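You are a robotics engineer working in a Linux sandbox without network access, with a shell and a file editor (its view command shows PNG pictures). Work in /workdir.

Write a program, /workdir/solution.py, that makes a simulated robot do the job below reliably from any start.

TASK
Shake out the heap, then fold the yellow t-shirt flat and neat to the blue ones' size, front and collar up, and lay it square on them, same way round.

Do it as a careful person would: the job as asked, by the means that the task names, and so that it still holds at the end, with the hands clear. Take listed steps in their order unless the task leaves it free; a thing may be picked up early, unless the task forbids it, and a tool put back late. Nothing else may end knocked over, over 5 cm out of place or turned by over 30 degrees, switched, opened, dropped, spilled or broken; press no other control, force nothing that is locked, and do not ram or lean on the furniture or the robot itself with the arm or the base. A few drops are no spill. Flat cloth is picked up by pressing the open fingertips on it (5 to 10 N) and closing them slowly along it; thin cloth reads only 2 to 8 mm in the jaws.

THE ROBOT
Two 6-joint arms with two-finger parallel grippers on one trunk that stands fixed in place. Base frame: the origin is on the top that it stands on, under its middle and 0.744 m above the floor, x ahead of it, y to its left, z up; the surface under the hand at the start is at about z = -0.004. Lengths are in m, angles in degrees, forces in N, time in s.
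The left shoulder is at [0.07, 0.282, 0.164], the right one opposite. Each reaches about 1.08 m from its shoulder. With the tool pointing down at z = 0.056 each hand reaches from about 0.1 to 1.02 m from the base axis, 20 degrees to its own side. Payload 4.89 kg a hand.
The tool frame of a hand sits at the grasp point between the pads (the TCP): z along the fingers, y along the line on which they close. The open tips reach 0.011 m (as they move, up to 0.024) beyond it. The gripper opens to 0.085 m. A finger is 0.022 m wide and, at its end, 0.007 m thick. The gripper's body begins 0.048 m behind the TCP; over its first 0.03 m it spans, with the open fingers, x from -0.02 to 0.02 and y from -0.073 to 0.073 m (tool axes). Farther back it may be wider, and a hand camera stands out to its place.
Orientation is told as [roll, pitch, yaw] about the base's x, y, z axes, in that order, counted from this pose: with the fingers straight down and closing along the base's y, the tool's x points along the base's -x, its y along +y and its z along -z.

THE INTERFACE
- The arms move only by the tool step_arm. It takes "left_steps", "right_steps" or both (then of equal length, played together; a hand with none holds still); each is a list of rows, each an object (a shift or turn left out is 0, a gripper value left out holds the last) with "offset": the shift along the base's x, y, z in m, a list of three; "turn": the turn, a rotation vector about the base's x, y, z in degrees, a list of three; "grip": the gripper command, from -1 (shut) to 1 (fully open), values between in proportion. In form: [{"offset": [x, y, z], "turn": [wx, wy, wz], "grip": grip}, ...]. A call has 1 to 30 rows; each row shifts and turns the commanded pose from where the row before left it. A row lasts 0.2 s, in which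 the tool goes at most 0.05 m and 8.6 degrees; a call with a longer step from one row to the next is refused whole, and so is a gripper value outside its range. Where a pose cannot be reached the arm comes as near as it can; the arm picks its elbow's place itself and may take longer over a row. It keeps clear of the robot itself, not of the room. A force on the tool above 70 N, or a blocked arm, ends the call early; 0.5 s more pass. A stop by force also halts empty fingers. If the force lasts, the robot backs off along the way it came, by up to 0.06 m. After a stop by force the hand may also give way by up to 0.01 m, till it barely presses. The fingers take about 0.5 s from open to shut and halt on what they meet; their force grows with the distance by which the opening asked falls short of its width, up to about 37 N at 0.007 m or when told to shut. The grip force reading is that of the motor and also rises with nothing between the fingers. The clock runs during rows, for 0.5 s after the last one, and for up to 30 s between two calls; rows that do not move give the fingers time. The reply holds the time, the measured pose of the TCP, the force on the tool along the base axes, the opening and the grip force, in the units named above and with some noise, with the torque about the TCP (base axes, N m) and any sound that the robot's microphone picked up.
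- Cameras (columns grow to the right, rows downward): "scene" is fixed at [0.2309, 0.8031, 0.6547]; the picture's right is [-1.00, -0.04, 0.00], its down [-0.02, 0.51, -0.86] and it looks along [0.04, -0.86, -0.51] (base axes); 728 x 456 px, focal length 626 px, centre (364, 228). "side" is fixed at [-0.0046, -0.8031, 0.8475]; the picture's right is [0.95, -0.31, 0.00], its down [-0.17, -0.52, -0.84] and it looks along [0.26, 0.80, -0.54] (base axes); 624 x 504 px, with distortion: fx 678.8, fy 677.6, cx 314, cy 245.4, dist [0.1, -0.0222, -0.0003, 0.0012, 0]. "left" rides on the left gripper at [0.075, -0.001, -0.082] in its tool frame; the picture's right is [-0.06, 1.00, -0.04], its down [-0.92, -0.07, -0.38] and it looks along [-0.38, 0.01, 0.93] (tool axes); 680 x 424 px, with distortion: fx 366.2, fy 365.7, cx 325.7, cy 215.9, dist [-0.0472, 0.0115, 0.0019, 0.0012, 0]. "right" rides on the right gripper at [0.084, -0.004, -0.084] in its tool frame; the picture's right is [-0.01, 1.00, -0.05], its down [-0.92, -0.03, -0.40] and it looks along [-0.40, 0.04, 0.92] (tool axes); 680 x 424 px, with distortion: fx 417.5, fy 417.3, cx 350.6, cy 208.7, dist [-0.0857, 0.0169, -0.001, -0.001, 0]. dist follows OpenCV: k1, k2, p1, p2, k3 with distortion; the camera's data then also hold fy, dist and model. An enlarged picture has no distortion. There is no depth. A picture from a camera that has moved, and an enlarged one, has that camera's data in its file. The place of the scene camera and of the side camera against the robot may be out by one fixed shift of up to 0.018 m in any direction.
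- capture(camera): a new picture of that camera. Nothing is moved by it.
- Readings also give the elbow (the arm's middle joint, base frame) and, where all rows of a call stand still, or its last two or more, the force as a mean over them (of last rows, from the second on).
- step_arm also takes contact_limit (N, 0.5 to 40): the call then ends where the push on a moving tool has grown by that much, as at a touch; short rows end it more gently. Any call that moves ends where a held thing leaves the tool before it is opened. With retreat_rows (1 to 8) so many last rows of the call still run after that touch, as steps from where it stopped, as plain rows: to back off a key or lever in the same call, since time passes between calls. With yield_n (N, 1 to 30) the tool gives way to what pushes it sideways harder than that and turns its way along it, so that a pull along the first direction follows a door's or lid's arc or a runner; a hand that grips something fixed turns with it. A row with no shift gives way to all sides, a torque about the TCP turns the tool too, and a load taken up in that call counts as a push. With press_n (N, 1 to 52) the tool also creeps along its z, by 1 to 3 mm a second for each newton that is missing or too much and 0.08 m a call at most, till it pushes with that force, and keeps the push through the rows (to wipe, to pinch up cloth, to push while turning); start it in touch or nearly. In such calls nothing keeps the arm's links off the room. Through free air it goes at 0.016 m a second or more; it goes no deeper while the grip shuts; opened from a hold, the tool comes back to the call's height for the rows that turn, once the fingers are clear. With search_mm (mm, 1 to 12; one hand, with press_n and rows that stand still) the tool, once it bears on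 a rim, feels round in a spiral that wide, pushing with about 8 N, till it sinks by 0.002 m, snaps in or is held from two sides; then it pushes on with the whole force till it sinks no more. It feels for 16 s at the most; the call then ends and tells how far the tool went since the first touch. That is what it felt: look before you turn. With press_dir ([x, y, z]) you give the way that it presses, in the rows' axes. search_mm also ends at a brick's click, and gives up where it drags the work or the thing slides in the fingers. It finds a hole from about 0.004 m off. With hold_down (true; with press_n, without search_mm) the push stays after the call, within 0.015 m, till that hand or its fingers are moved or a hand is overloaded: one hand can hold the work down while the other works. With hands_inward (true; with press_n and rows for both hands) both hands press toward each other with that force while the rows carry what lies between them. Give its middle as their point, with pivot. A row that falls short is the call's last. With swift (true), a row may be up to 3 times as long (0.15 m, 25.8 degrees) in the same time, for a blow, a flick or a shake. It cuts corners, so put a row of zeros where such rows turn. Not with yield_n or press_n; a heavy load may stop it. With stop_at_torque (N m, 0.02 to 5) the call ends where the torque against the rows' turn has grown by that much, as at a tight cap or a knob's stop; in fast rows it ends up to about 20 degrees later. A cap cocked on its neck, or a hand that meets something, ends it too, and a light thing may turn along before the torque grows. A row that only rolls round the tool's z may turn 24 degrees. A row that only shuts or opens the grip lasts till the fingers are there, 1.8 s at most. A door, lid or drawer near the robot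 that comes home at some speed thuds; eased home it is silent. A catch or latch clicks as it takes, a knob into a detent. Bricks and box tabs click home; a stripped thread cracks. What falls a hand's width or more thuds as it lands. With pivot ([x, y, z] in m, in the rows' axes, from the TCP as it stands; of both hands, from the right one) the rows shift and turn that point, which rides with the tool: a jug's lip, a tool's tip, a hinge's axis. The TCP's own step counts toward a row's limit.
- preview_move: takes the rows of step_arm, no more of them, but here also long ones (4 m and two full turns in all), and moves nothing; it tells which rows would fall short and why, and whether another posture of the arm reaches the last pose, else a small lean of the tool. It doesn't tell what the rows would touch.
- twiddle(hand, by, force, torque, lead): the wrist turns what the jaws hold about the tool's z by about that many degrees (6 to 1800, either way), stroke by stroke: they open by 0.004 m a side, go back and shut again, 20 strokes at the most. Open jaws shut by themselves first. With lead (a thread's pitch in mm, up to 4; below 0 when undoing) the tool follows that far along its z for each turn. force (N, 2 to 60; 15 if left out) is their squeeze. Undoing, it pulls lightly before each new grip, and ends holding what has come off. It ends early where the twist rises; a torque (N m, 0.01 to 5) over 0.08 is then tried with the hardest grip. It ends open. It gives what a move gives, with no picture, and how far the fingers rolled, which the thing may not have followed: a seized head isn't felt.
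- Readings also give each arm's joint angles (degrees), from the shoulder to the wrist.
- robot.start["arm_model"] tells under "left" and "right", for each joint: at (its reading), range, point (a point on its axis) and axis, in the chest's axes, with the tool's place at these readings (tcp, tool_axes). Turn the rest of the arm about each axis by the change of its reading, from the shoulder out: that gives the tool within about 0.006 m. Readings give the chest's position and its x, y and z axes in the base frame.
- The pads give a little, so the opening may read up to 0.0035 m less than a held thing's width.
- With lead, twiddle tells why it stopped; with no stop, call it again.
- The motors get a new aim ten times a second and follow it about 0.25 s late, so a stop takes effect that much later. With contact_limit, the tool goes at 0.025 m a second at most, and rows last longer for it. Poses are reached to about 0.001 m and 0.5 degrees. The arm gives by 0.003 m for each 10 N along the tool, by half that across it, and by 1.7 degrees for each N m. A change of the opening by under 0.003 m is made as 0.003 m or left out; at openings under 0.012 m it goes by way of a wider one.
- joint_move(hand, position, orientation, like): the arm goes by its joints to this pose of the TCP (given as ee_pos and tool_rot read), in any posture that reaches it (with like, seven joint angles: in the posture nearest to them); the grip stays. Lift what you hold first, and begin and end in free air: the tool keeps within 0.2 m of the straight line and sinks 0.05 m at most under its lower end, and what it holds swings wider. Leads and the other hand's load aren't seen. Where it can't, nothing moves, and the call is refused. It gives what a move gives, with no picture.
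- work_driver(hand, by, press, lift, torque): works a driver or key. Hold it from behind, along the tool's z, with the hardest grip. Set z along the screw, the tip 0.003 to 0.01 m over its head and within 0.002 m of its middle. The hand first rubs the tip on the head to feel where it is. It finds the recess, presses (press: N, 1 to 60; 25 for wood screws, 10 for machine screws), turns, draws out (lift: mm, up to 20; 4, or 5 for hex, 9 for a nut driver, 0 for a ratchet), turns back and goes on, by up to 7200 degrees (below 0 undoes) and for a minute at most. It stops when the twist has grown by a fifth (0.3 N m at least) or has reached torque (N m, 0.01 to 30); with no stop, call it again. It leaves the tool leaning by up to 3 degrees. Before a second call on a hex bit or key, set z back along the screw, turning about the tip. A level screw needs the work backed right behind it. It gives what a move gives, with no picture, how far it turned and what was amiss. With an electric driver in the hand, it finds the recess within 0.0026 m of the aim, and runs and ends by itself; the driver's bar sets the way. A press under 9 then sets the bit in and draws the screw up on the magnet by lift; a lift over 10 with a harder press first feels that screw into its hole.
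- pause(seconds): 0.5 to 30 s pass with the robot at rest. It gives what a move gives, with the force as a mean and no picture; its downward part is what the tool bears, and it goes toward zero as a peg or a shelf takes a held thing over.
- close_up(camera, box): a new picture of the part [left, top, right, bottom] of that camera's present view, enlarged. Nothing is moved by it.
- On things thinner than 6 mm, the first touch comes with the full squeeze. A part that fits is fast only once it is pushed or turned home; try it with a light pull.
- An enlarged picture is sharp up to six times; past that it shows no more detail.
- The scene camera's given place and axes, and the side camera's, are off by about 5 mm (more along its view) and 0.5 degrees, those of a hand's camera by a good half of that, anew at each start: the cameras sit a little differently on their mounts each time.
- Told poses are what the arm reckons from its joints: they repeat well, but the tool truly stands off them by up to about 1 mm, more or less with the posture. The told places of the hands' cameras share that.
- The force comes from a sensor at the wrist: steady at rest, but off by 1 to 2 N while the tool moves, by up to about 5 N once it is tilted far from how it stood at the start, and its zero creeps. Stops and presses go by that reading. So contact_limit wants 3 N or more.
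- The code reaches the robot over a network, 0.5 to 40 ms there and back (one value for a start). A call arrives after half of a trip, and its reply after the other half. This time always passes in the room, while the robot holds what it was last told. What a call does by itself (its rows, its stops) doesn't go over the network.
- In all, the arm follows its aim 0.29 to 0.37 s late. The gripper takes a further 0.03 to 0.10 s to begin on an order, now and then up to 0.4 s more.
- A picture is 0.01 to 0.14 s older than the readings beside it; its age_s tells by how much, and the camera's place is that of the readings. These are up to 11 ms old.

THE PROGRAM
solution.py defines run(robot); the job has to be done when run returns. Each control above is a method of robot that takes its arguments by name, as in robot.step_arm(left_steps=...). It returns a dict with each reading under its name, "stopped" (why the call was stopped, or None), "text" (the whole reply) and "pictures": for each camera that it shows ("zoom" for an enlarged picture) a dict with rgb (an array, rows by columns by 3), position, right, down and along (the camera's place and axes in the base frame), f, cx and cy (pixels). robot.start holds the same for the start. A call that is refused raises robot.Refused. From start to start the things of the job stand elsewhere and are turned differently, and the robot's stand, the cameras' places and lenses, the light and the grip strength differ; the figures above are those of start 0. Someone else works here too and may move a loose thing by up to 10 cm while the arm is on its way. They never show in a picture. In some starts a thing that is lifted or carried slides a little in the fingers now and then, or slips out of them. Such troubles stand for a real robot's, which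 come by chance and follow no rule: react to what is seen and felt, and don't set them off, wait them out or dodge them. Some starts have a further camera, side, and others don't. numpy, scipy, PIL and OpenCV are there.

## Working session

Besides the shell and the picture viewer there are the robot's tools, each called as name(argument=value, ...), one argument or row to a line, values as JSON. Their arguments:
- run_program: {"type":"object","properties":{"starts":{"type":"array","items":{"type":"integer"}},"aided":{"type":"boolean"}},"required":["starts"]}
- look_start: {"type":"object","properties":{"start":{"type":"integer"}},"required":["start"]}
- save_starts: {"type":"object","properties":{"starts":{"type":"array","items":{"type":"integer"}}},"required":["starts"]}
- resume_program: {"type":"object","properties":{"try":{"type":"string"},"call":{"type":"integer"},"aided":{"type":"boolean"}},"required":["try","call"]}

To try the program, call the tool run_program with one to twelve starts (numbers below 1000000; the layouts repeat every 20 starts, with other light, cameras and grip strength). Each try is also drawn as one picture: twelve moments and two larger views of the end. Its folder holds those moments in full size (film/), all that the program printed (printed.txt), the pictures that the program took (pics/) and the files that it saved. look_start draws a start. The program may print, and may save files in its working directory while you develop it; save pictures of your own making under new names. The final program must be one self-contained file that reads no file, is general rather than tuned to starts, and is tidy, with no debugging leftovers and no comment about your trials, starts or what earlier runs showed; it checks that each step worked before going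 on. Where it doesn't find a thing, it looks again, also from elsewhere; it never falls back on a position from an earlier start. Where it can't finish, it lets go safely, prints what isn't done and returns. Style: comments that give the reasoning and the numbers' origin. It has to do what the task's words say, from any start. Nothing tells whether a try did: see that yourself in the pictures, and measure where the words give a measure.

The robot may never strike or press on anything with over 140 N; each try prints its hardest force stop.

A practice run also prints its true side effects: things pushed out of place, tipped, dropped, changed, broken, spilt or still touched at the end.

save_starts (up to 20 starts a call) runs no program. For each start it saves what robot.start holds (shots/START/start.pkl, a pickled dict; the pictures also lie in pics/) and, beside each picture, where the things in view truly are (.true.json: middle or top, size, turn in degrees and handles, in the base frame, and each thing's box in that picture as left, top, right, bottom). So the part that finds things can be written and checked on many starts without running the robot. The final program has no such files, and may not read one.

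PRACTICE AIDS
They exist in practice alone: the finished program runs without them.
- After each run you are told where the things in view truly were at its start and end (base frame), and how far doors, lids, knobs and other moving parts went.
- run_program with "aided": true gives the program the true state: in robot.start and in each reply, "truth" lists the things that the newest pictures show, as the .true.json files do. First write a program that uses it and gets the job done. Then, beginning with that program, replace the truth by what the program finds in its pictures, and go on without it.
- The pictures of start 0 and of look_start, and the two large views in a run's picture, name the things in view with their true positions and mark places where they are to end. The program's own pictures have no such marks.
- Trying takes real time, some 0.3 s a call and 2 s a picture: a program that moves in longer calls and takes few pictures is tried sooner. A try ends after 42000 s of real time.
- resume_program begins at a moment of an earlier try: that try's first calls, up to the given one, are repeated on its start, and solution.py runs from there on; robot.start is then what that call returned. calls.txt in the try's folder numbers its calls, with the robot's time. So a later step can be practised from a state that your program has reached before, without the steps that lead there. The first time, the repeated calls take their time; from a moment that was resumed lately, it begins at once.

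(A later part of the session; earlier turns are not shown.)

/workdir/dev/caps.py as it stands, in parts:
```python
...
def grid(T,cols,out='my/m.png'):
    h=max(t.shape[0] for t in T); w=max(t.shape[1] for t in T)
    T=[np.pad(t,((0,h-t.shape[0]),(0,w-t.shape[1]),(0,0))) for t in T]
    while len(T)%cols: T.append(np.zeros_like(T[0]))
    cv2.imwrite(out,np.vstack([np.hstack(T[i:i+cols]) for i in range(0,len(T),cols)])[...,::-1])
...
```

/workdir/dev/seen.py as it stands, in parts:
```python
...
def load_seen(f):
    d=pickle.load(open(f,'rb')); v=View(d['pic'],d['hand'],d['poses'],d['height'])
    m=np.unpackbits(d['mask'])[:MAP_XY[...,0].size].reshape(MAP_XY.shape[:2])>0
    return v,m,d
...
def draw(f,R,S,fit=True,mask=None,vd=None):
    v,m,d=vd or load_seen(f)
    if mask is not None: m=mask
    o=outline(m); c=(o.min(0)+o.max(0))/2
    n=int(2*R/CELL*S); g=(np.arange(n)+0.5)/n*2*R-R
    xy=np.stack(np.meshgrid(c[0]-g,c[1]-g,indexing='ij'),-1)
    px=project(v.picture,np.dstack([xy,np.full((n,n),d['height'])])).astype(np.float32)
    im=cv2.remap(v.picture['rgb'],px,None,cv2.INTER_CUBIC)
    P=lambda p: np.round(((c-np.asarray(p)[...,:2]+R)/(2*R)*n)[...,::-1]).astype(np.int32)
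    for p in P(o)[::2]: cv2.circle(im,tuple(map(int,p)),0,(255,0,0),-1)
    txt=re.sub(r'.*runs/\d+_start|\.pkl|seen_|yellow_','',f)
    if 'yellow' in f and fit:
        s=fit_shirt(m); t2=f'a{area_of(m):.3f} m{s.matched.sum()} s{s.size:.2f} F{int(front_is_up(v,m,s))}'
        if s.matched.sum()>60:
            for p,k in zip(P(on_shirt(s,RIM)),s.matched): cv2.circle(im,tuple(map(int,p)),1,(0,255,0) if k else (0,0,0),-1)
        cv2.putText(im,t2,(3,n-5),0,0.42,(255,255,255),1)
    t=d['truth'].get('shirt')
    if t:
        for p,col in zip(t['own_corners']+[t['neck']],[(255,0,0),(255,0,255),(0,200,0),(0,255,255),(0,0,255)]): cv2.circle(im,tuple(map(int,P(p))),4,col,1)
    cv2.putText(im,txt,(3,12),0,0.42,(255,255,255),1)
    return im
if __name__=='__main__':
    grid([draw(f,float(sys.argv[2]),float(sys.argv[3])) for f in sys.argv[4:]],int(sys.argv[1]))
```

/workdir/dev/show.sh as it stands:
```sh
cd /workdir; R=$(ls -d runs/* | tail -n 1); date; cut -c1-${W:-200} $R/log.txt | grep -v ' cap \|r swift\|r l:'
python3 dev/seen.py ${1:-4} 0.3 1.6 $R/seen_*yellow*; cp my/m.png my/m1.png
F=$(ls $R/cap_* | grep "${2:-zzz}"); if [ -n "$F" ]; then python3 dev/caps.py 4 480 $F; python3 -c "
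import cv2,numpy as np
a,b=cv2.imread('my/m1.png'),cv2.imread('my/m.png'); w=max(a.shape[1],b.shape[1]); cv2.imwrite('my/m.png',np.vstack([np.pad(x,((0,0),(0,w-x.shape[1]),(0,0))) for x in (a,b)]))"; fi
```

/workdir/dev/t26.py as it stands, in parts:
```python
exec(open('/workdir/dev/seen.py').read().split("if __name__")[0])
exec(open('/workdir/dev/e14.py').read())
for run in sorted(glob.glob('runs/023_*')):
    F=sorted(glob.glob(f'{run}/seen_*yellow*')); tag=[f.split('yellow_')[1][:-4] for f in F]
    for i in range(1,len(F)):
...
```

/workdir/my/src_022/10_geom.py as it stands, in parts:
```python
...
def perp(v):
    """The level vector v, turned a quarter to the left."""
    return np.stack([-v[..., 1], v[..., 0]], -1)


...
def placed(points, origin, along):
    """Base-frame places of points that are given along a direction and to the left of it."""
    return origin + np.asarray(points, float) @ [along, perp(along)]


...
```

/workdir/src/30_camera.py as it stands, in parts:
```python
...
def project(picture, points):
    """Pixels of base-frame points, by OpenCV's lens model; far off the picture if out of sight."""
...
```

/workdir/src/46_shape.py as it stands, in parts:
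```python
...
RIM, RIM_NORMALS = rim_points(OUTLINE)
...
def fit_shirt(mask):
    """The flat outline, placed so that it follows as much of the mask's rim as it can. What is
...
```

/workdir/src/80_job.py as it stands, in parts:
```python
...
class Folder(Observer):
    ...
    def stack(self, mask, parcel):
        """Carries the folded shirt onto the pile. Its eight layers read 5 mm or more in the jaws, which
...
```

```bash
cd /workdir && sh dev/show.sh 4 mid; cut -c1-220 $(ls -d runs/* | tail -n 1)/log.txt | grep -v swift
```

```text
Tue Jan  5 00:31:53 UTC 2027
[   29  139.8 #8] == pinch True cpu 0.0
[  169  178.6 #35] == pinch True cpu 0.0
[  278  208.6 #55] END
[    1  132.7 #2]   cap left  [[0.344, 0.374, 0.017], [0.625, 0.248, 0.012], [0.518, -0.048, -0.003], [0.194, 0.108, -0.003]] [0.305, -0.065, -0.002] 0.93 0.029
[    2  132.7 #3]   cap right  [[0.344, 0.374, 0.017], [0.625, 0.248, 0.012], [0.518, -0.048, -0.003], [0.194, 0.108, -0.003]] [0.305, -0.065, -0.002] 0.93 0.029
[    3  133.9 #5]   cap left  [[0.344, 0.374, 0.017], [0.625, 0.248, 0.012], [0.518, -0.048, -0.003], [0.194, 0.108, -0.003]] [0.305, -0.065, -0.002] 0.93 0.029
[   11  138.2 #7]   3r l:[0.3504,0.363,0.0193] F[-0.7,0.1,3.9] o48.4 r:[0.1735,0.1326,0.0218] F[-0.1,-0.9,5.9] o48.4
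[   29  139.8 #8]   5r l:[0.3698,0.3543,0.0227] F[-0.7,0.4,1.6] o3.2 r:[0.1936,0.123,0.0254] F[-0.5,1.4,1.9] o2.8
[   29  139.8 #8] == pinch True cpu 0.0
[   69  144.4 #10]   4r l:[0.4992,0.276,0.0861] F[2.2,-1.0,0.0] o22.0 r:[0.4436,0.0088,0.0836] F[1.7,-0.8,1.1] o21.6
[   71  146.8 #12]   cap left  [[0.485, 0.312, 0.011], [0.62, 0.254, 0.012], [0.519, -0.047, -0.003], [0.378, 0.031, 0.021]] [0.304, -0.062, -0.002] 0.68 0.03
[   79  151.2 #14]   5r l:[0.3909,0.0085,0.034] F[-1.1,0.2,0.2] o11.6 r:[0.1618,-0.1376,0.25] F[0.2,0.1,-0.9] o21.6
[   80  151.2 #15]   cap left mid [[0.485, 0.311, 0.011], [0.62, 0.254, 0.012], [0.519, -0.047, -0.003], [0.422, -0.012, 0.015]] [0.304, -0.062, -0.002] 0.68 0.03
[   87  153.0 #16]   5r l:[0.4531,-0.0209,0.0804] F[-0.5,0.4,-0.5] o11.6 r:[0.1617,-0.1376,0.25] F[0.8,0.4,-1.0] o21.6
[   89  154.9 #18]   cap left  [[0.485, 0.311, 0.011], [0.62, 0.254, 0.012], [0.519, -0.047, -0.003], [0.434, -0.014, 0.007]] [0.304, -0.063, -0.002] 0.68 0.03
[   97  159.2 #20]   6r l:[0.3908,0.0089,0.0292] F[-1.2,0.0,0.7] o11.6 r:[0.162,-0.1378,0.2499] F[0.6,0.2,-1.3] o21.6
[   98  159.2 #21]   cap left mid [[0.486, 0.308, 0.012], [0.62, 0.254, 0.012], [0.522, -0.045, -0.003], [0.449, -0.016, 0.002]] [0.31, -0.067, -0.002] 0.66 0.029
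[  107  161.1 #22]   6r l:[0.4531,-0.0204,0.08] F[-0.3,-0.1,0.2] o11.6 r:[0.162,-0.1377,0.2499] F[0.5,0.3,-1.2] o21.6
[  109  163.0 #24]   cap left  [[0.488, 0.309, 0.012], [0.62, 0.255, 0.012], [0.524, -0.043, -0.003], [0.47, -0.016, 0.005]] [0.314, -0.07, -0.002] 0.64 0.029
[  119  167.3 #26]   6r l:[0.3915,0.0093,0.0266] F[-1.0,0.5,0.6] o11.6 r:[0.162,-0.1378,0.2499] F[0.6,0.1,-0.9] o21.6
[  120  167.3 #27]   cap left mid [[0.478, 0.303, 0.012], [0.62, 0.272, 0.011], [0.567, -0.034, -0.003], [0.513, -0.019, 0.005]] [0.368, -0.093, -0.002] 0.62 0.028
[  135  169.2 #28]   6r l:[0.4533,-0.0201,0.0803] F[-0.1,-0.1,-0.2] o11.6 r:[0.1619,-0.1377,0.2499] F[0.5,-0.1,-1.3] o21.6
[  138  171.1 #30]   cap left  [[0.469, 0.289, 0.013], [0.615, 0.287, 0.011], [0.629, -0.023, -0.003], [0.573, -0.02, 0.006]] [0.444, -0.125, -0.002] 0.64 0.027
[  140  172.7 #32]   cap left  [[0.469, 0.289, 0.013], [0.615, 0.287, 0.011], [0.629, -0.023, -0.003], [0.573, -0.02, 0.006]] [0.444, -0.125, -0.002] 0.64 0.027
[  149  176.9 #34]   3r l:[0.6179,0.2289,0.0214] F[-0.5,0.0,3.8] o48.4 r:[0.6471,-0.0575,0.0213] F[0.6,0.8,3.4] o48.0
[  169  178.6 #35]   5r l:[0.5976,0.2382,0.0243] F[0.8,-1.4,2.4] o2.0 r:[0.6269,-0.0476,0.0243] F[1.7,0.5,1.5] o1.5
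[  169  178.6 #35] == pinch True cpu 0.0
[  212  184.0 #37]   4r l:[0.478,0.3047,0.0874] F[-2.5,-0.3,-0.3] o22.0 r:[0.243,0.1285,0.0907] F[0.5,1.9,-1.2] o21.6
[  215  187.1 #39]   cap left  [[0.47, 0.299, 0.012], [0.555, 0.312, 0.02], [0.323, 0.141, 0.003], [0.441, 0.032, 0.017]] [0.356, -0.073, 0.01] 0.43 0.035
[  218  191.1 #41]   cap right  [[0.47, 0.299, 0.012], [0.555, 0.312, 0.02], [0.323, 0.141, 0.003], [0.441, 0.032, 0.017]] [0.356, -0.073, 0.01] 0.43 0.035
[  229  195.6 #43]   5r l:[0.3241,0.0415,0.0344] F[-0.5,-0.5,0.4] o11.6 r:[0.0585,-0.1207,0.4004] F[0.9,0.2,-0.9] o85.3
[  230  195.6 #44]   cap left mid [[0.47, 0.298, 0.012], [0.552, 0.312, 0.023], [0.316, 0.157, 0.003], [0.426, 0.035, 0.02]] [0.327, -0.059, 0.001] 0.44 0.032
[  241  197.3 #45]   5r l:[0.2616,0.0707,0.0803] F[0.0,0.2,-0.1] o11.6 r:[0.0585,-0.1207,0.4004] F[0.8,0.3,-0.5] o85.3
[  244  199.3 #47]   cap left  [[0.47, 0.298, 0.012], [0.552, 0.312, 0.023], [0.315, 0.157, 0.003], [0.426, 0.035, 0.02]] [0.327, -0.059, 0.001] 0.44 0.032
[  258  203.3 #49]   6r l:[0.3243,0.0413,0.0299] F[0.9,-0.7,1.4] o11.6 r:[0.0585,-0.1207,0.4004] F[0.9,0.3,-0.7] o85.3
[  259  203.3 #50]   cap left mid [[0.477, 0.293, 0.013], [0.556, 0.292, 0.025], [0.292, 0.189, 0.003], [0.37, 0.055, 0.015]] [0.263, -0.022, -0.002] 0.43 0.031
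[  273  205.3 #51]   6r l:[0.2619,0.0706,0.0811] F[-0.5,-0.2,0.0] o12.0 r:[0.0585,-0.1207,0.4004] F[1.0,0.3,-0.8] o85.3
[  276  207.2 #53]   cap left  [[0.481, 0.28, 0.014], [0.555, 0.262, 0.027], [0.271, 0.219, 0.003], [0.323, 0.066, 0.018]] [0.196, 0.017, 0.0] 0.44 0.032
[  278  208.6 #55]   cap left  [[0.481, 0.28, 0.014], [0.555, 0.262, 0.027], [0.271, 0.219, 0.003], [0.323, 0.066, 0.018]] [0.196, 0.017, 0.0] 0.44 0.032
[  278  208.6 #55] END
```

View /workdir/my/m.png

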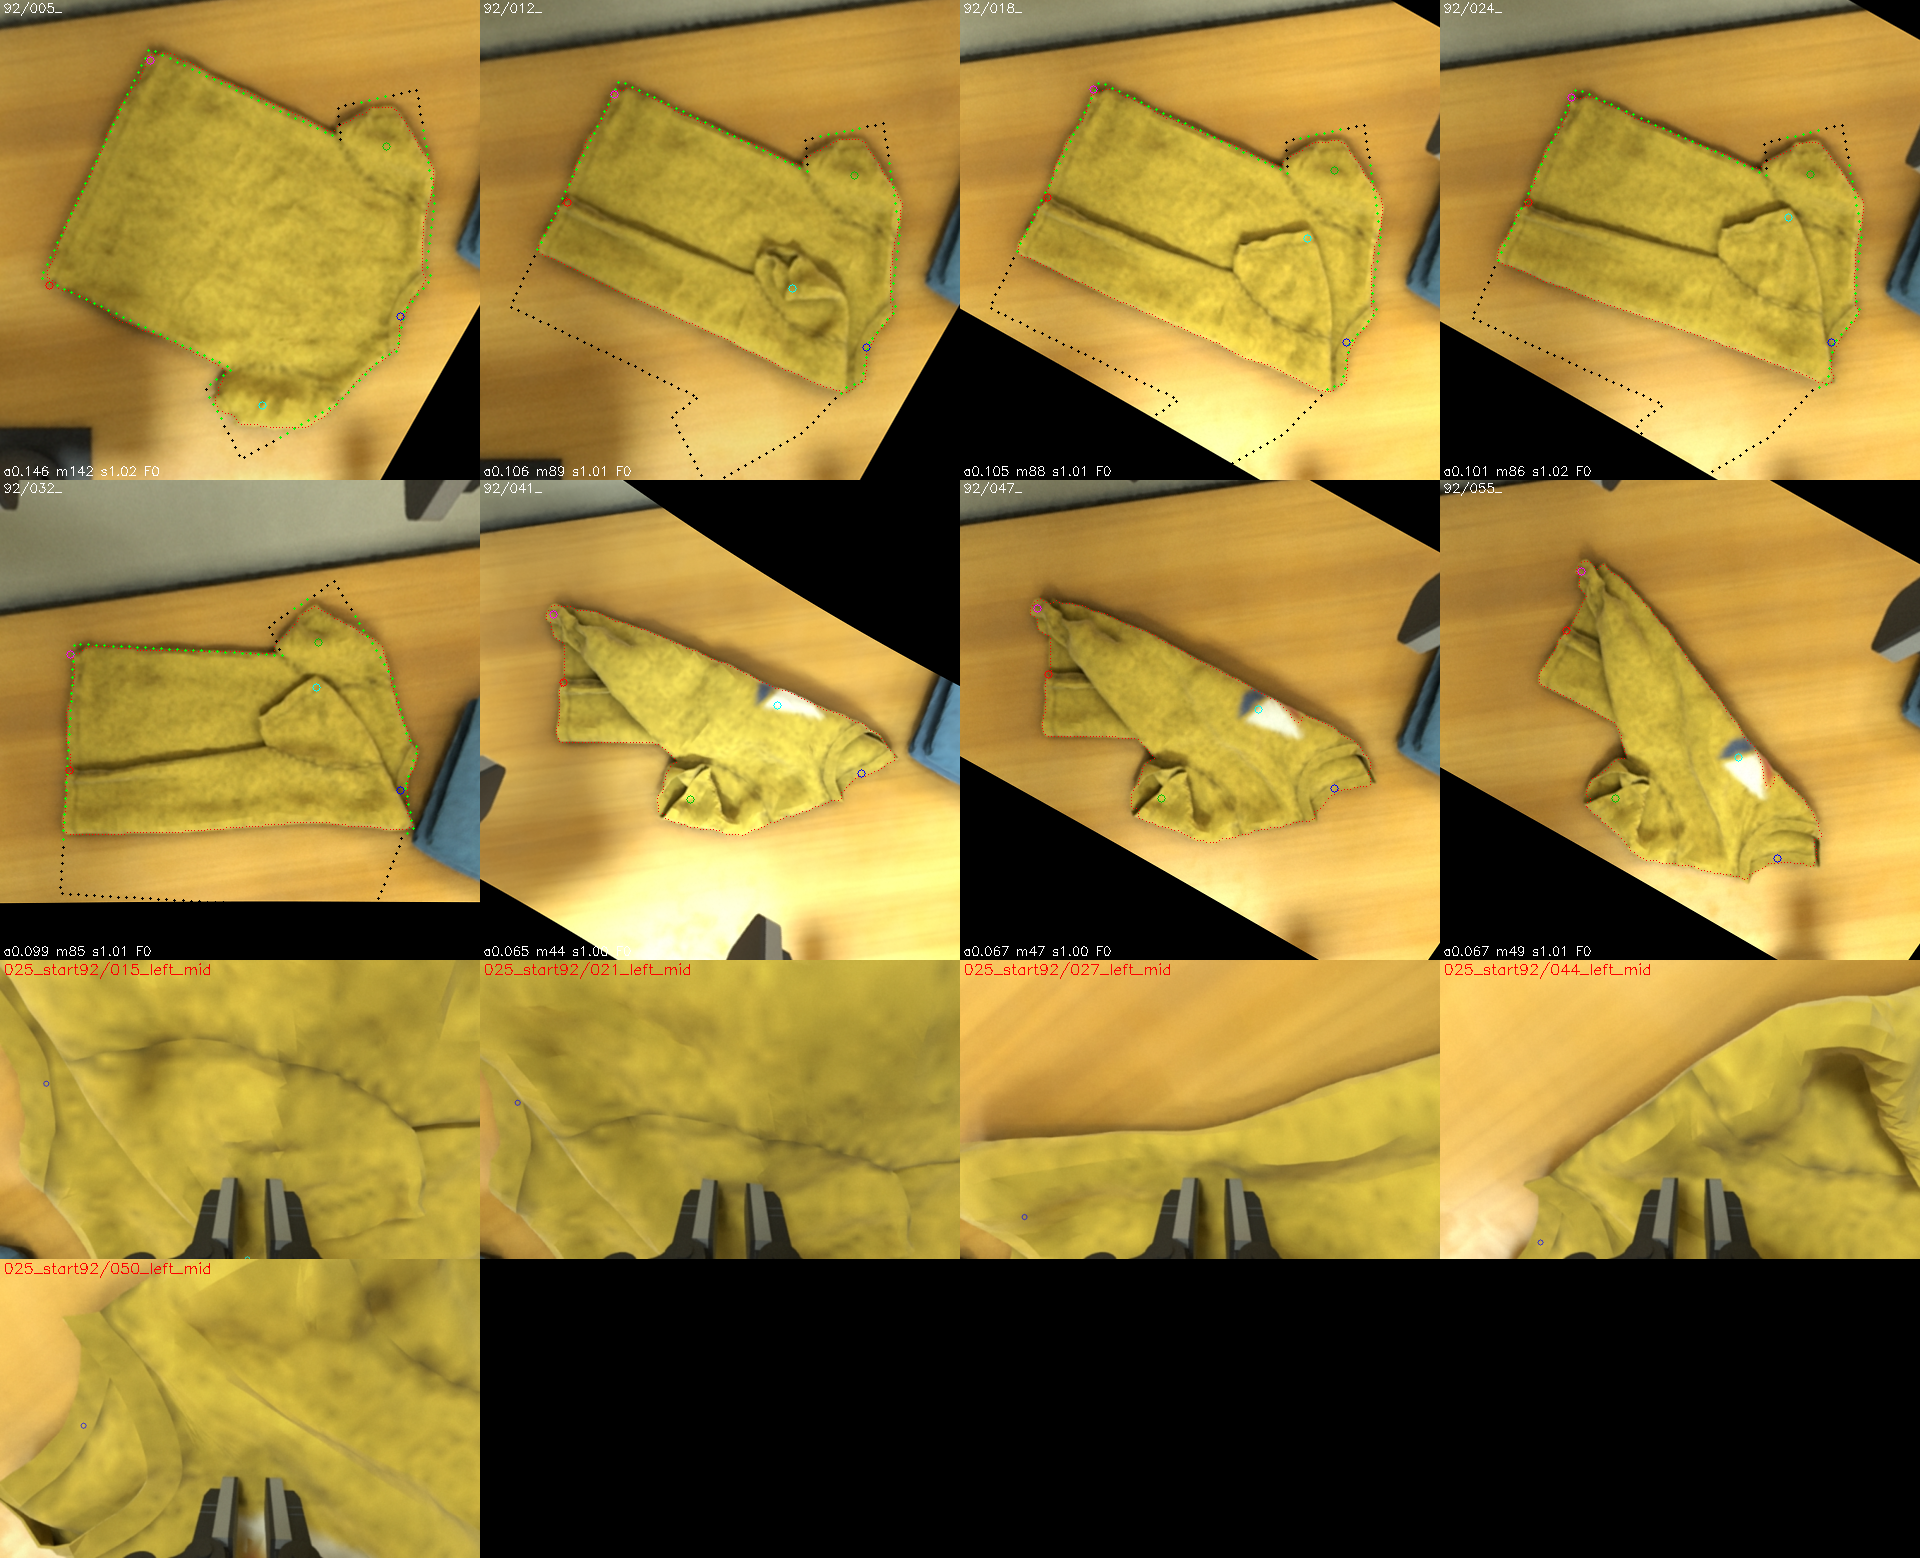

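```bash
cd /workdir && cat > dev/t27.py <<'EOF'
exec(open('/workdir/dev/seen.py').read().split("if __name__")[0])
T=[]
for run in sorted(glob.glob('runs/023_*')+glob.glob('runs/015_*')):
    F=sorted(glob.glob(f'{run}/seen_*yellow*')); tag=[f.split('yellow_')[1][:-4] for f in F]
    for i in range(1,len(F)):
        if tag[i]=='fold' and tag[i-1]!='fold':
            v,m,d=load_seen(F[i-1]); s=fit_shirt(m)
            c=(np.array(d['truth']['shirt']['own_corners'])[2:]); rel=(c[:,:2]-s.neck)@np.array([s.down,perp(s.down)]).T
            for side in (1,-1):
                k=np.argmax(rel[:,1]*side); n=200; R=0.1; g=(np.arange(n)+0.5)/n*2*R-R
                loc=np.stack(np.meshgrid(0.11+g,side*(0.175+g),indexing='ij'),-1); xy=placed(loc,s.neck,s.down)
                im=cv2.remap(v.picture['rgb'],project(v.picture,np.dstack([xy,np.full((n,n),d['height'])])).astype(np.float32),None,cv2.INTER_CUBIC)
                P=lambda p:(int((abs(p[1])-0.075)*1000),int((p[0]-0.01)*1000))
                cv2.circle(im,P(rel[k]),3,(0,0,255),1)
                for p in RIM*s.size: cv2.circle(im,P(p),0,(255,0,0),-1)
                cv2.putText(im,f"{F[i-1][14:26].replace('/seen','')} z{1000*(c[k,2]-d['room'][3]):.0f}",(3,12),0,0.4,(255,255,255),1); T.append(im)
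grid(T,9)
EOF
python3 dev/t27.py
```

```text
(no output)
```

View /workdir/my/m.png

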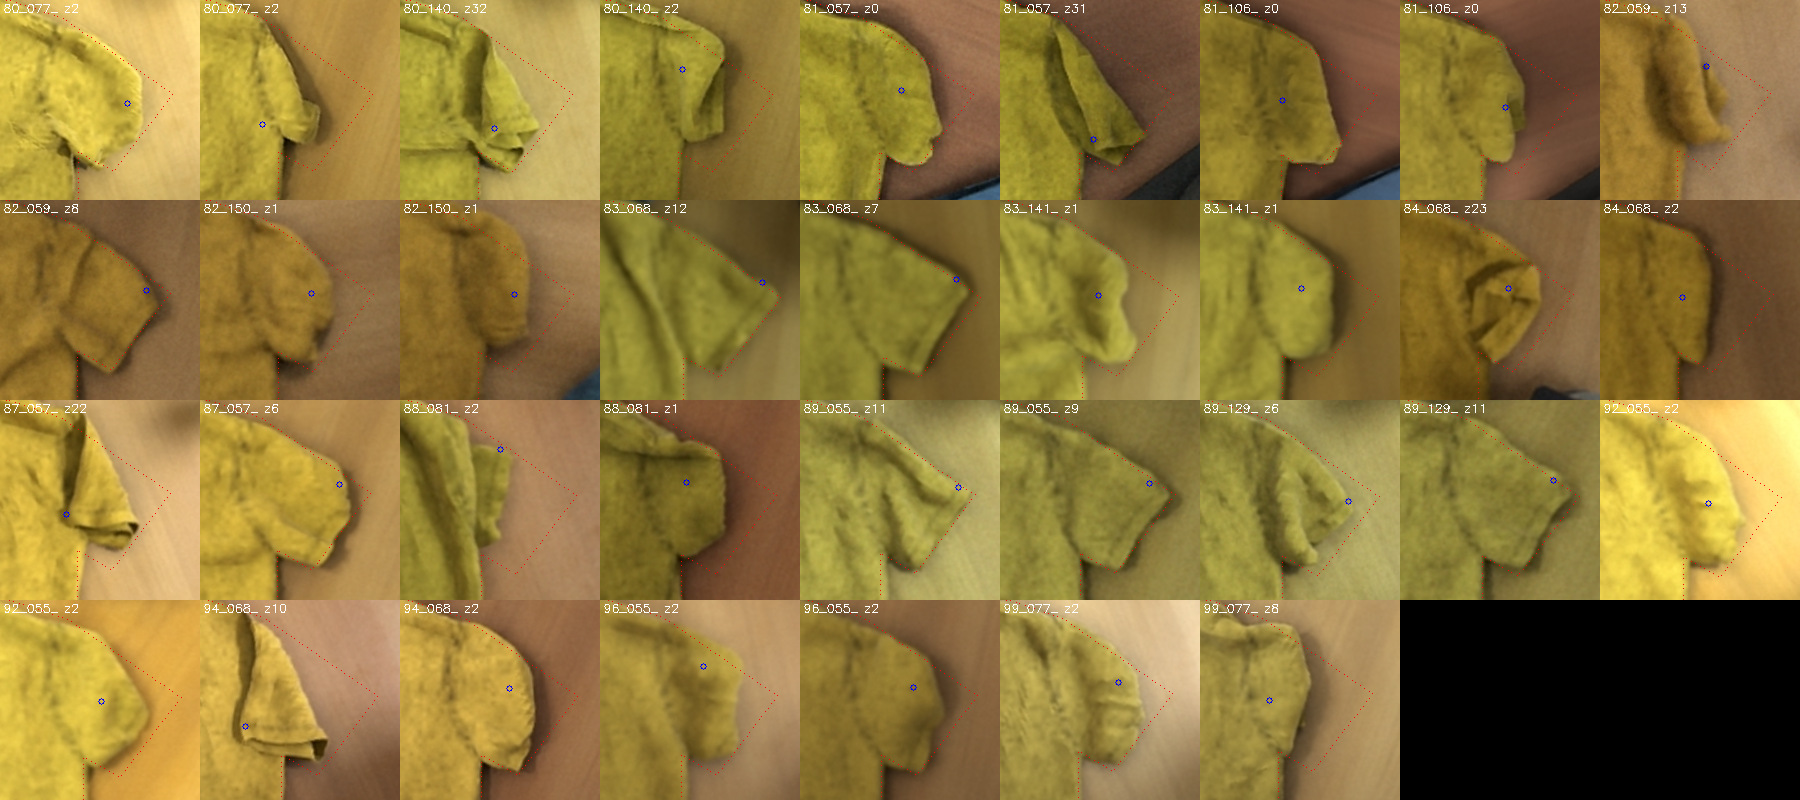

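```bash
cd /workdir && cat dev/t25.py; python3 dev/t25.py; python3 dev/ends.py runs/023_*
```

```text
exec(open('/workdir/dev/seen.py').read().split("if __name__")[0])
for run in sorted(sys.argv[1:]):
    A=sorted(glob.glob(f'{run}/seen_*'))
    for i,f in enumerate(A):
        d=pickle.load(open(f,'rb'))
        if 'yellow_stack' not in f or d['height']<0.03: continue
        P=Parcel(*d['pile']); Y=[g for g in A[:i] if 'yellow' in g]; fo=[g for g in Y if 'yellow_fold' in g][-1]; fl=[g for g in Y if 'lay_flat' in g][-1]
        s=fit_shirt(load_seen(fl)[1]); parcel=fit_parcel(load_seen(fo)[1],-s.down); m=load_seen(Y[-1])[1]; room=room_of(d)
        tr=stacking_tracks(parcel,P,room.table_z,m); plan=plan_tracks(room,tr,pickle.load(open(A[i-1],'rb'))['stance'])
        print(f[5:27],round(plan.cost,1),'turn',round(tr[0,-1,3]-tr[0,0,3]),'bites',np.round(2*np.linalg.norm(tr[:,1,:2]-tr[:,0,:2],axis=1)-0.016,3),'parcel',round(parcel.length,3),round(parcel.width,3),'dw',round(fit_parcel(load_seen(f)[1],P.up).width-parcel.width,3))
        for h,t in zip(plan.hands,tr):
            st=by_hand(plan.stances)[h][1:-1]; sw=direction(t[:,3]); print('   ',h[0],'side',np.round(np.vecdot(st[:,4:],sw)).astype(int)[1:],'ahead',np.round(np.vecdot(st[:,4:],perp(sw))).astype(int)[1:])
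023_start80/seen_171_y mid [-0.005 -0.008] turn 1.5 dsize [0.004 0.006] corner 0.014 fill 0.96 print [-0.123 -0.014] thick 0.039 neck [ 0.097 -0.001] hem [0.083 0.064] cen [-0.018 -0.011]
023_start81/seen_151_y mid [0.019 0.001] turn -2.5 dsize [0.002 0.039] corner 0.025 fill 0.9 print [-0.136 -0.026] thick 0.037 neck [ 0.119 -0.042] hem [0.105 0.11 ] cen [ 0.014 -0.009]
023_start82/seen_097_y mid [ 0.011 -0.014] turn -2.5 dsize [0.011 0.027] corner 0.032 fill 0.94 print [-0.133 -0.005] thick 0.035 neck [ 0.12  -0.013] hem [0.087 0.085] cen [-0.004 -0.007]
023_start82/seen_181_y mid [-0.007 -0.001] turn -2.0 dsize [0.005 0.01 ] corner 0.013 fill 0.94 print [-0.129 -0.006] thick 0.039 neck [ 0.097 -0.005] hem [0.089 0.083] cen [-0.015  0.003]
023_start83/seen_099_y mid [-0.001 -0.008] turn 3.0 dsize [0.012 0.032] corner 0.029 fill 0.92 print [-0.163 -0.018] thick 0.035 neck [0.103 0.002] hem [0.083 0.087] cen [-0.016 -0.003]
023_start83/seen_172_y mid [ 0.007 -0.009] turn 3.5 dsize [0.004 0.034] corner 0.033 fill 0.91 print [-0.135 -0.016] thick 0.034 neck [ 0.104 -0.001] hem [0.092 0.092] cen [-0.006  0.001]
023_start87/seen_088_y mid [0.003 0.003] turn 3.0 dsize [0.019 0.004] corner 0.017 fill 0.94 print [-0.136 -0.013] thick 0.046 neck [0.115 0.013] hem [0.056 0.081] cen [-0.013  0.005]
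023_start89/seen_160_y mid [-0.002  0.002] turn 0.5 dsize [0.006 0.012] corner 0.008 fill 0.97 print [-0.14  -0.017] thick 0.033 neck [0.101 0.002] hem [0.09  0.083] cen [-0.011  0.005]
023_start92/seen_093_y mid [-0.008  0.006] turn 6.0 dsize [ 0.007 -0.002] corner 0.02 fill 0.95 print [-0.151 -0.013] thick 0.044 neck [0.095 0.032] hem [0.08 0.08] cen [-0.025  0.007]
023_start94/seen_099_y mid [ 0.005 -0.003] turn -1.5 dsize [ 0.014 -0.001] corner 0.015 fill 0.98 print [-0.141 -0.022] thick 0.039 neck [ 0.109 -0.012] hem [0.087 0.095] cen [-0.01   0.001]
023_start96/seen_086_y mid [-0.001  0.003] turn 1.0 dsize [ 0.011 -0.001] corner 0.008 fill 0.95 print [-0.151 -0.011] thick 0.037 neck [0.107 0.003] hem [0.077 0.084] cen [-0.017  0.004]
023_start99/seen_108_y mid [0.005 0.   ] turn -0.5 dsize [ 0.011 -0.006] corner 0.012 fill 0.95 print [-0.128 -0.01 ] thick 0.043 neck [0.109 0.005] hem [0.093 0.052] cen [-0.006  0.   ]
```

View /workdir/my/m.png

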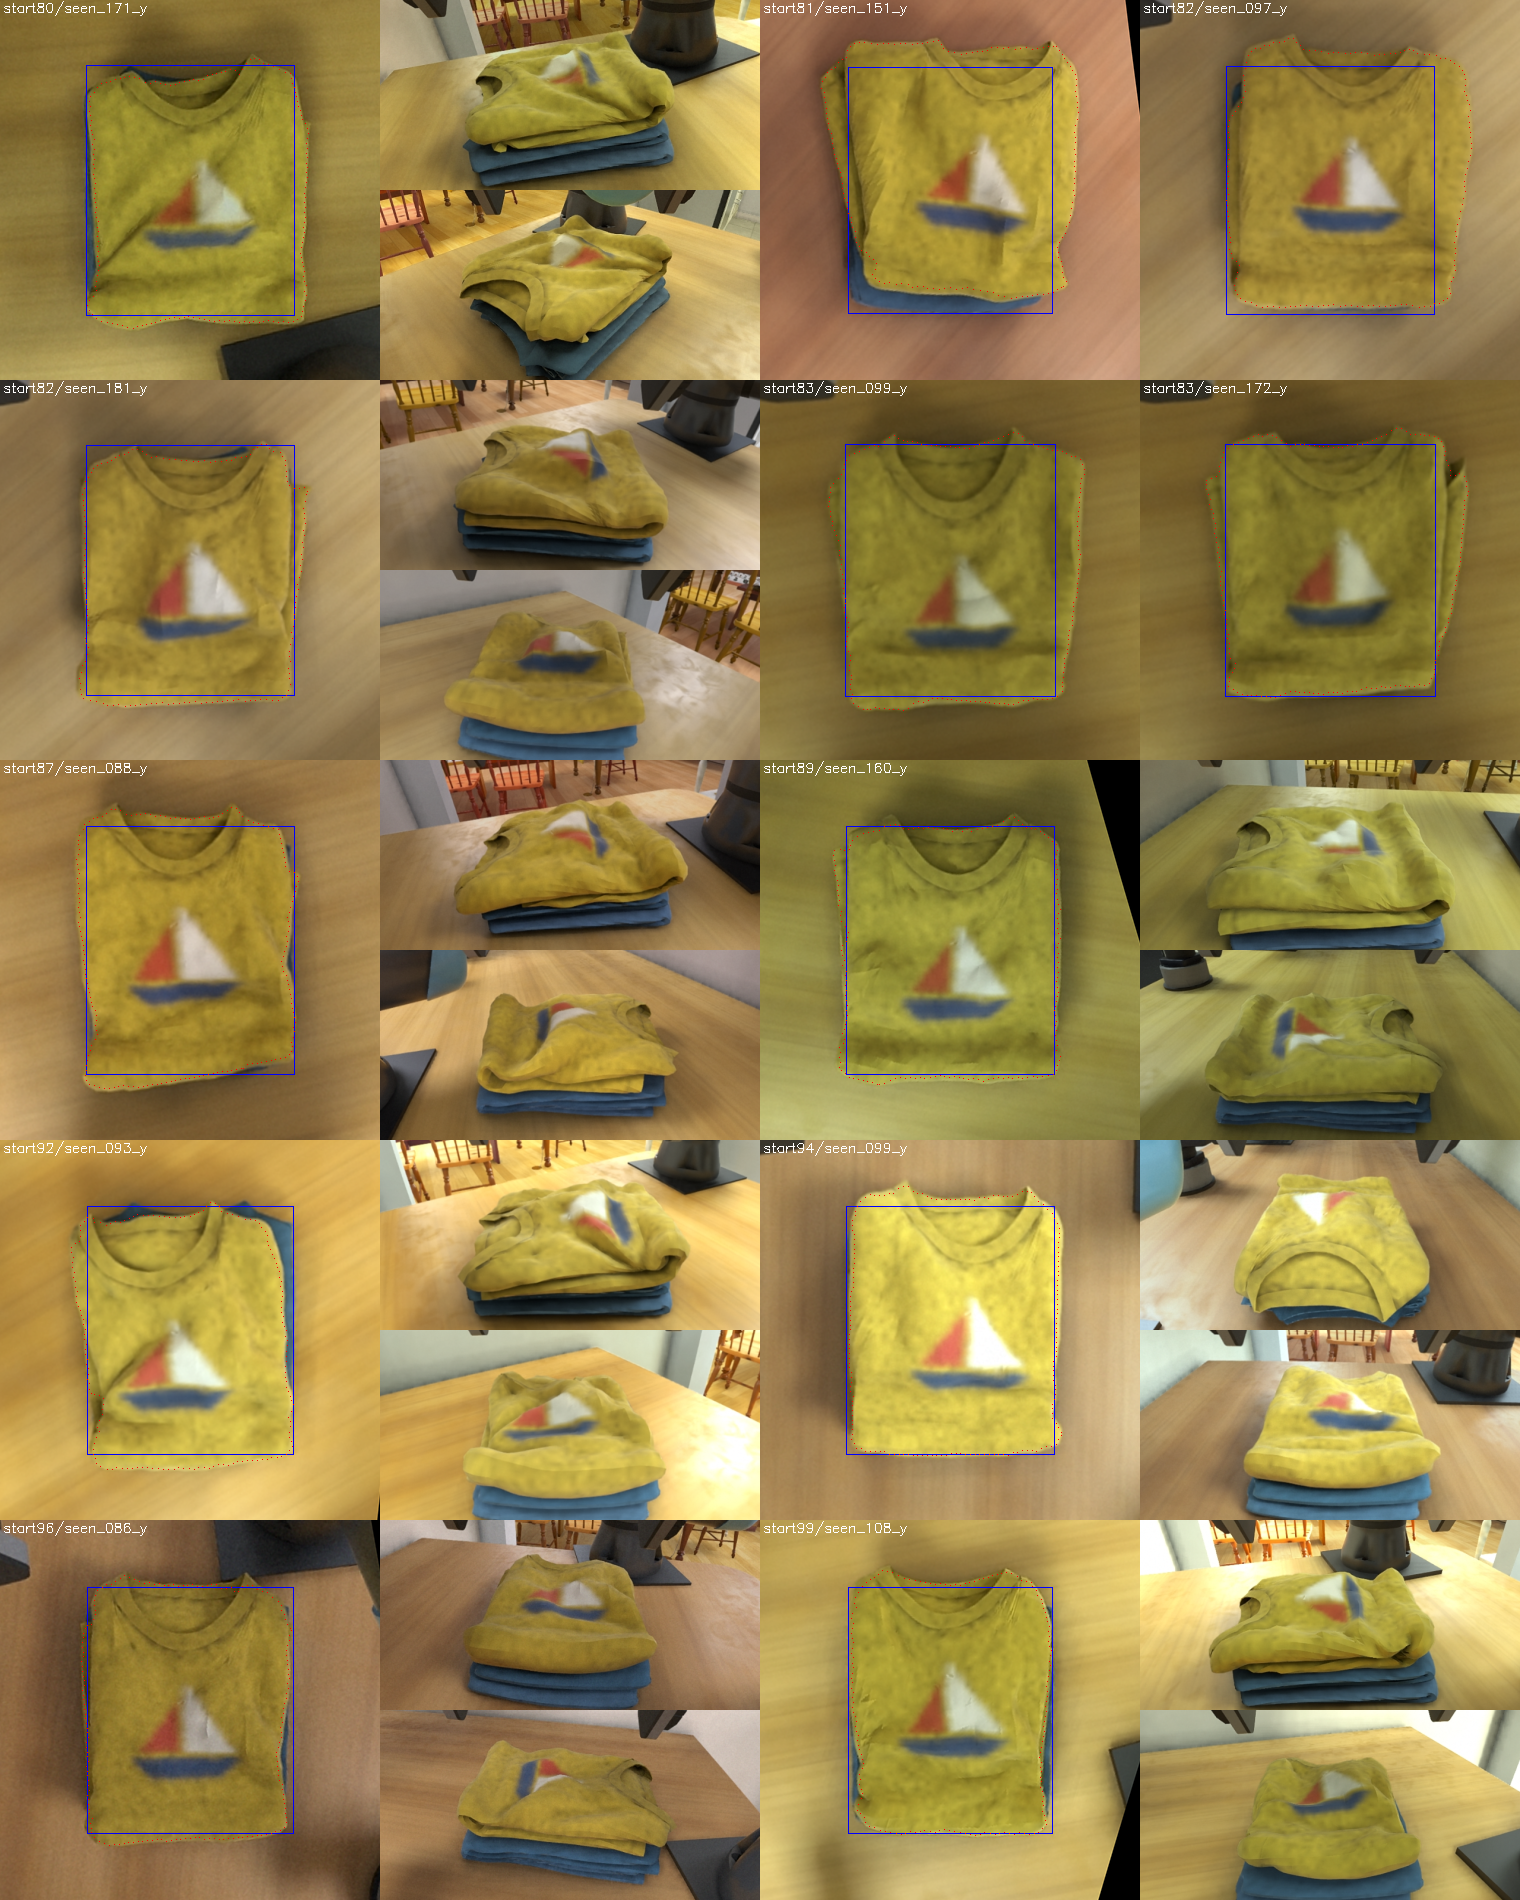

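```bash
cd /workdir && python3 dev/t25.py runs/023_*; cat dev/t20.py; cat dev/lib.py; cat dev/layouts.py | head -40
```

```text
023_start80/seen_171_y 12.8 turn -79 bites [0.035 0.036] parcel 0.212 0.185 dw -0.004
    r side [ 10  10  10  10  10  10   0 -17 -33 -33] ahead [  0   0   0   0   0   0 -10  10  33  33]
    l side [  0   0   0   0   0   0  -7 -17 -30 -30] ahead [  0   0   0   0   0   0  -7 -10 -13 -13]
023_start81/seen_151_y 10.4 turn 114 bites [0.033 0.026] parcel 0.217 0.187 dw 0.025
    l side [-10   7   7  17  13  10  10  10  10  10] ahead [  0   7   7  10 -30 -17 -17 -17 -17 -17]
    r side [-33 -20 -20 -10   0   0   0  -7   0   0] ahead [ 0  0  0  0  0 10 10  7 10 10]
023_start82/seen_097_y 3.5 turn -116 bites [0.036 0.037] parcel 0.205 0.181 dw 0.021
    r side [10 10 10 10  0  0  0  0  0  0] ahead [  0   0   0   0   0   0 -10 -10   0   0]
    l side [-10 -10   0  -7 -23 -10 -10 -10 -10 -10] ahead [  0   0   0   7 -23 -17 -17 -17   0   0]
023_start82/seen_181_y 3.7 turn -28 bites [0.034 0.034] parcel 0.211 0.179 dw 0.006
    r side [10 10 10 10  0  0  0  0  0  0] ahead [  0   0   0   0   0   0 -10 -10   0   0]
    l side [  0   0   0   0 -13 -13 -10 -10 -10 -10] ahead [  0   0   0   0 -30 -30 -17 -17   0   0]
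023_start83/seen_099_y 4.0 turn -106 bites [0.036 0.035] parcel 0.22 0.186 dw 0.024
    r side [ 0 17  7  0  0  0  0  0  0  0] ahead [  0  10   7   0   0   0 -10 -10   0   0]
    l side [-20  -7  -7  -7 -10 -10  -7  -7   0   0] ahead [ 0  7  7  7  0  0 -7 -7 20 20]
023_start83/seen_172_y 3.3 turn -108 bites [0.034 0.031] parcel 0.222 0.186 dw 0.026
    r side [10  7  7  0  0  0  0  0  0  0] ahead [  0   7   7   0   0   0 -10 -10   0   0]
    l side [-10 -17  -7  -7 -10 -10  -7  -7   0   0] ahead [ 0 10  7  7  0  0 -7 -7 20 20]
023_start87/seen_088_y 6.9 turn -76 bites [0.035 0.034] parcel 0.211 0.179 dw 0.0
    r side [ 10  10  10  10   0   0   7   0 -17 -17] ahead [ 0  0  0  0  0 10 -7  0 10 10]
    l side [  0   0   0   0 -10  -7  -7 -10 -30 -30] ahead [  0   0   0   0 -17  -7  -7   0  13  13]
023_start89/seen_160_y 1.6 turn -56 bites [0.033 0.031] parcel 0.219 0.182 dw 0.004
    r side [10 10 10 10 10 10  7  7  0  0] ahead [ 0  0  0  0  0  0 -7 -7  0  0]
    l side [  0   0   0   0   0   0  -7  -7 -10 -10] ahead [ 0  0  0  0  0  0 -7 -7  0  0]
023_start92/seen_093_y 1.7 turn -88 bites [0.034 0.037] parcel 0.222 0.179 dw -0.007
    r side [10 10 10 10 10 10  7  7  0  0] ahead [ 0  0  0  0  0  0 -7 -7  0  0]
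    l side [  0   0   0   0   0   0  -7  -7 -10 -10] ahead [  0   0   0   0 -10   0  -7  -7   0   0]
023_start94/seen_099_y 3.2 turn -152 bites [0.035 0.037] parcel 0.217 0.172 dw 0.002
    r side [10 10 10 10 10 10  7  7  7  7] ahead [ 0  0  0  0  0  0 -7 -7 -7 -7]
    l side [-7 -7 -7 -7 -7 -7 -7 -7 -7 -7] ahead [ 7  7  7  7 -7 -7 -7 -7 -7 -7]
023_start96/seen_086_y 3.8 turn -162 bites [0.034 0.036] parcel 0.217 0.173 dw -0.0
    r side [10 10 10 10 10 10 10  7  7  7] ahead [  0   0   0   0 -17 -17 -17  -7  -7  -7]
    l side [-10 -10 -10 -10 -10  -7  -7  -7  -7  -7] ahead [  0   0   0   0 -17  -7  -7  -7  -7  -7]
023_start99/seen_108_y 6.5 turn -83 bites [0.038 0.032] parcel 0.21 0.165 dw 0.001
    r side [ 10  10  10  10  10  10   7  -7 -13 -13] ahead [ 0  0  0  0  0  0 -7  7 30 30]
    l side [-10 -10 -10 -10 -10 -10 -10 -10  -7  -7] ahead [  0   0   0   0   0   0 -17 -17  -7  -7]
exec(open('/workdir/dev/lib.py').read())
from multiprocessing import Pool
cv2.setNumThreads(1)
L=pickle.load(open('dev/layouts.pkl','rb'))
st=np.array([[0.4,0.3,0.3,0,0,0],[0.4,-0.2,0.3,0,0,0.]])
def room_of(k):
    a,dist,le,P=L[k]; P=Parcel(*P); room=Room(direction(a),dist); room.left_edge=le; room.space=depth_inside(room.table()&~FEET&~polygon_mask(corners_of(P))); return room,P
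def job(k):
    room,P=room_of(k); t=time.process_time(); R=folding_places(room,st,P); out=f'{k} pile {np.round(P.middle,2)} {heading(P.up):.0f} cpu {time.process_time()-t:.0f} n {len(R)}'
    rng=np.random.default_rng(1)
    for p in R[:2]:
        c=lambda o,al:[(lambda q: round(q.cost) if q else 99)(plan_tracks(room,tr,st)) for tr in folding_moves(Shirt(o,al,1.0,None,None),P,0)]
        ok=np.mean([np.array(c(p.origin+0.012*rng.normal(size=2),direction(heading(p.along)+3*rng.normal())))<99 for _ in range(8)],0)
        out+=f' | {p.cost:.0f} {np.round(p.origin,2)} {heading(p.along):.0f} gap {sample(room.space,placed(RIM,p.origin,p.along)).min():.3f} {c(p.origin,p.along)} {np.round(ok,1)}'
    return out
if __name__=='__main__':
    with Pool(2) as p:
        for o in p.imap(job,[int(a) for a in sys.argv[1:]] or sorted(L)): print(o,flush=True)
import glob, pickle, json, sys, time, os
for _f in sorted(glob.glob('/workdir/src/*.py')):
    exec(compile(open(_f).read(), _f, 'exec'))
sys.path.insert(0,'/workdir/dev')
from caps import grid
np.set_printoptions(precision=3, suppress=True, linewidth=200)
def pose_from(p, rpy):
    R = Rotation.from_euler('xyz', rpy, degrees=True); z = R.apply(UP)
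    lean = unit(z[:2]) * math.degrees(math.acos(min(1, z[2])))
    rest = Rotation.from_rotvec([-lean[1], lean[0], 0], degrees=True).inv() * R
    return pose(p, p[2], rest.as_rotvec(degrees=True)[2], lean)
def poses_of(r): return {h: pose_from(r[h+'_ee_pos'], r[h+'_tool_rot']) for h in HANDS}
WALLS=[(-10,.709),(14,.621),(7.5,.741),(14.5,.669),(11,.629),(-2.5,.739),(-5.5,.703),(4,.729),(32,.563),(4.5,.703),(-2,.725),(9,.737),(8,.707),(-4.5,.739),(0,.663),(-8,.715),(-12.5,.663),(-10,.721),(3,.711),(-5,.651)]
import re
def start_of(f): return int(re.search(r'start(\d+)',f)[1])
def load_view(f, z=0.0):
    d=pickle.load(open(f,'rb')); hand='left' if '_left_' in f else 'right'
    return View(d['pic'],hand,poses_of(d['last']),z), d
def crop(im, box=(0.05,0.75,-0.2,0.6)):
    (c0,r0),(c1,r1)=np.round(to_cells([[box[0],box[2]],[box[1],box[3]]])).astype(int); return im[r0:r1,c0:c1]
def gray(a,lo,hi): return np.repeat((np.clip((a-lo)/(hi-lo),0,1)*255).astype(np.uint8)[...,None],3,-1)
def table_of(f,v):
    a,dist=WALLS[start_of(f)%20]; n=direction(a)
    t=(MAP_XY@n<dist-0.012)&(MAP_XY[...,0]>-0.06)&(MAP_XY[...,1]>-0.55)&(np.linalg.norm(MAP_XY,axis=-1)>0.07)
    for h in HANDS: t&=np.abs(MAP_XY-BASE[h][:2]).max(-1)>0.108
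    e=find_table_edge([v],[a+90])
    if e[2]>0.05: t&=MAP_XY@e[0]<e[1]-0.012
    return t&v.seen,perp(n)
def shirt_of(f,z=0.0):
    v,d=load_view(f,z); t,g=table_of(f,v); p=find_blue(v,t); p=grow(largest_part(p),0) if grow(p,-12).any() else p&False
    return v,d,find_shirt(v,t&~grow(p,3),g),p
def sub(path, old, new, count=1):
    s=open(path).read(); assert old in s, (path, old); open(path,'w').write(s.replace(old,new,count))
exec(open('/workdir/dev/lib.py').read())
out={}
for d in sorted(glob.glob('runs/006*')):
    k=start_of(d); a,dist=WALLS[k]; room=Room(direction(a),dist)
    vs=[load_view(f)[0] for f in glob.glob(d+'/*00[28]_left_survey.pkl')]
    e=find_table_edge(vs,[a+90]); room.left_edge=e[1]
    for f in sorted(glob.glob(d+'/*00[39]_right_survey.pkl')):
        v=load_view(f,0.035)[0]; m=filled(largest_part(find_blue(v,room.table(0.3)&v.seen)))
        if not (grow(m,3)&~v.seen).any(): break
    P=fit_pile(v,m); out[k]=(a,dist,e[1],tuple(P)); print(k,a,dist,round(e[1],3),round(e[2],2),P.middle,round(heading(P.up)))
pickle.dump(out,open('dev/layouts.pkl','wb'))
```

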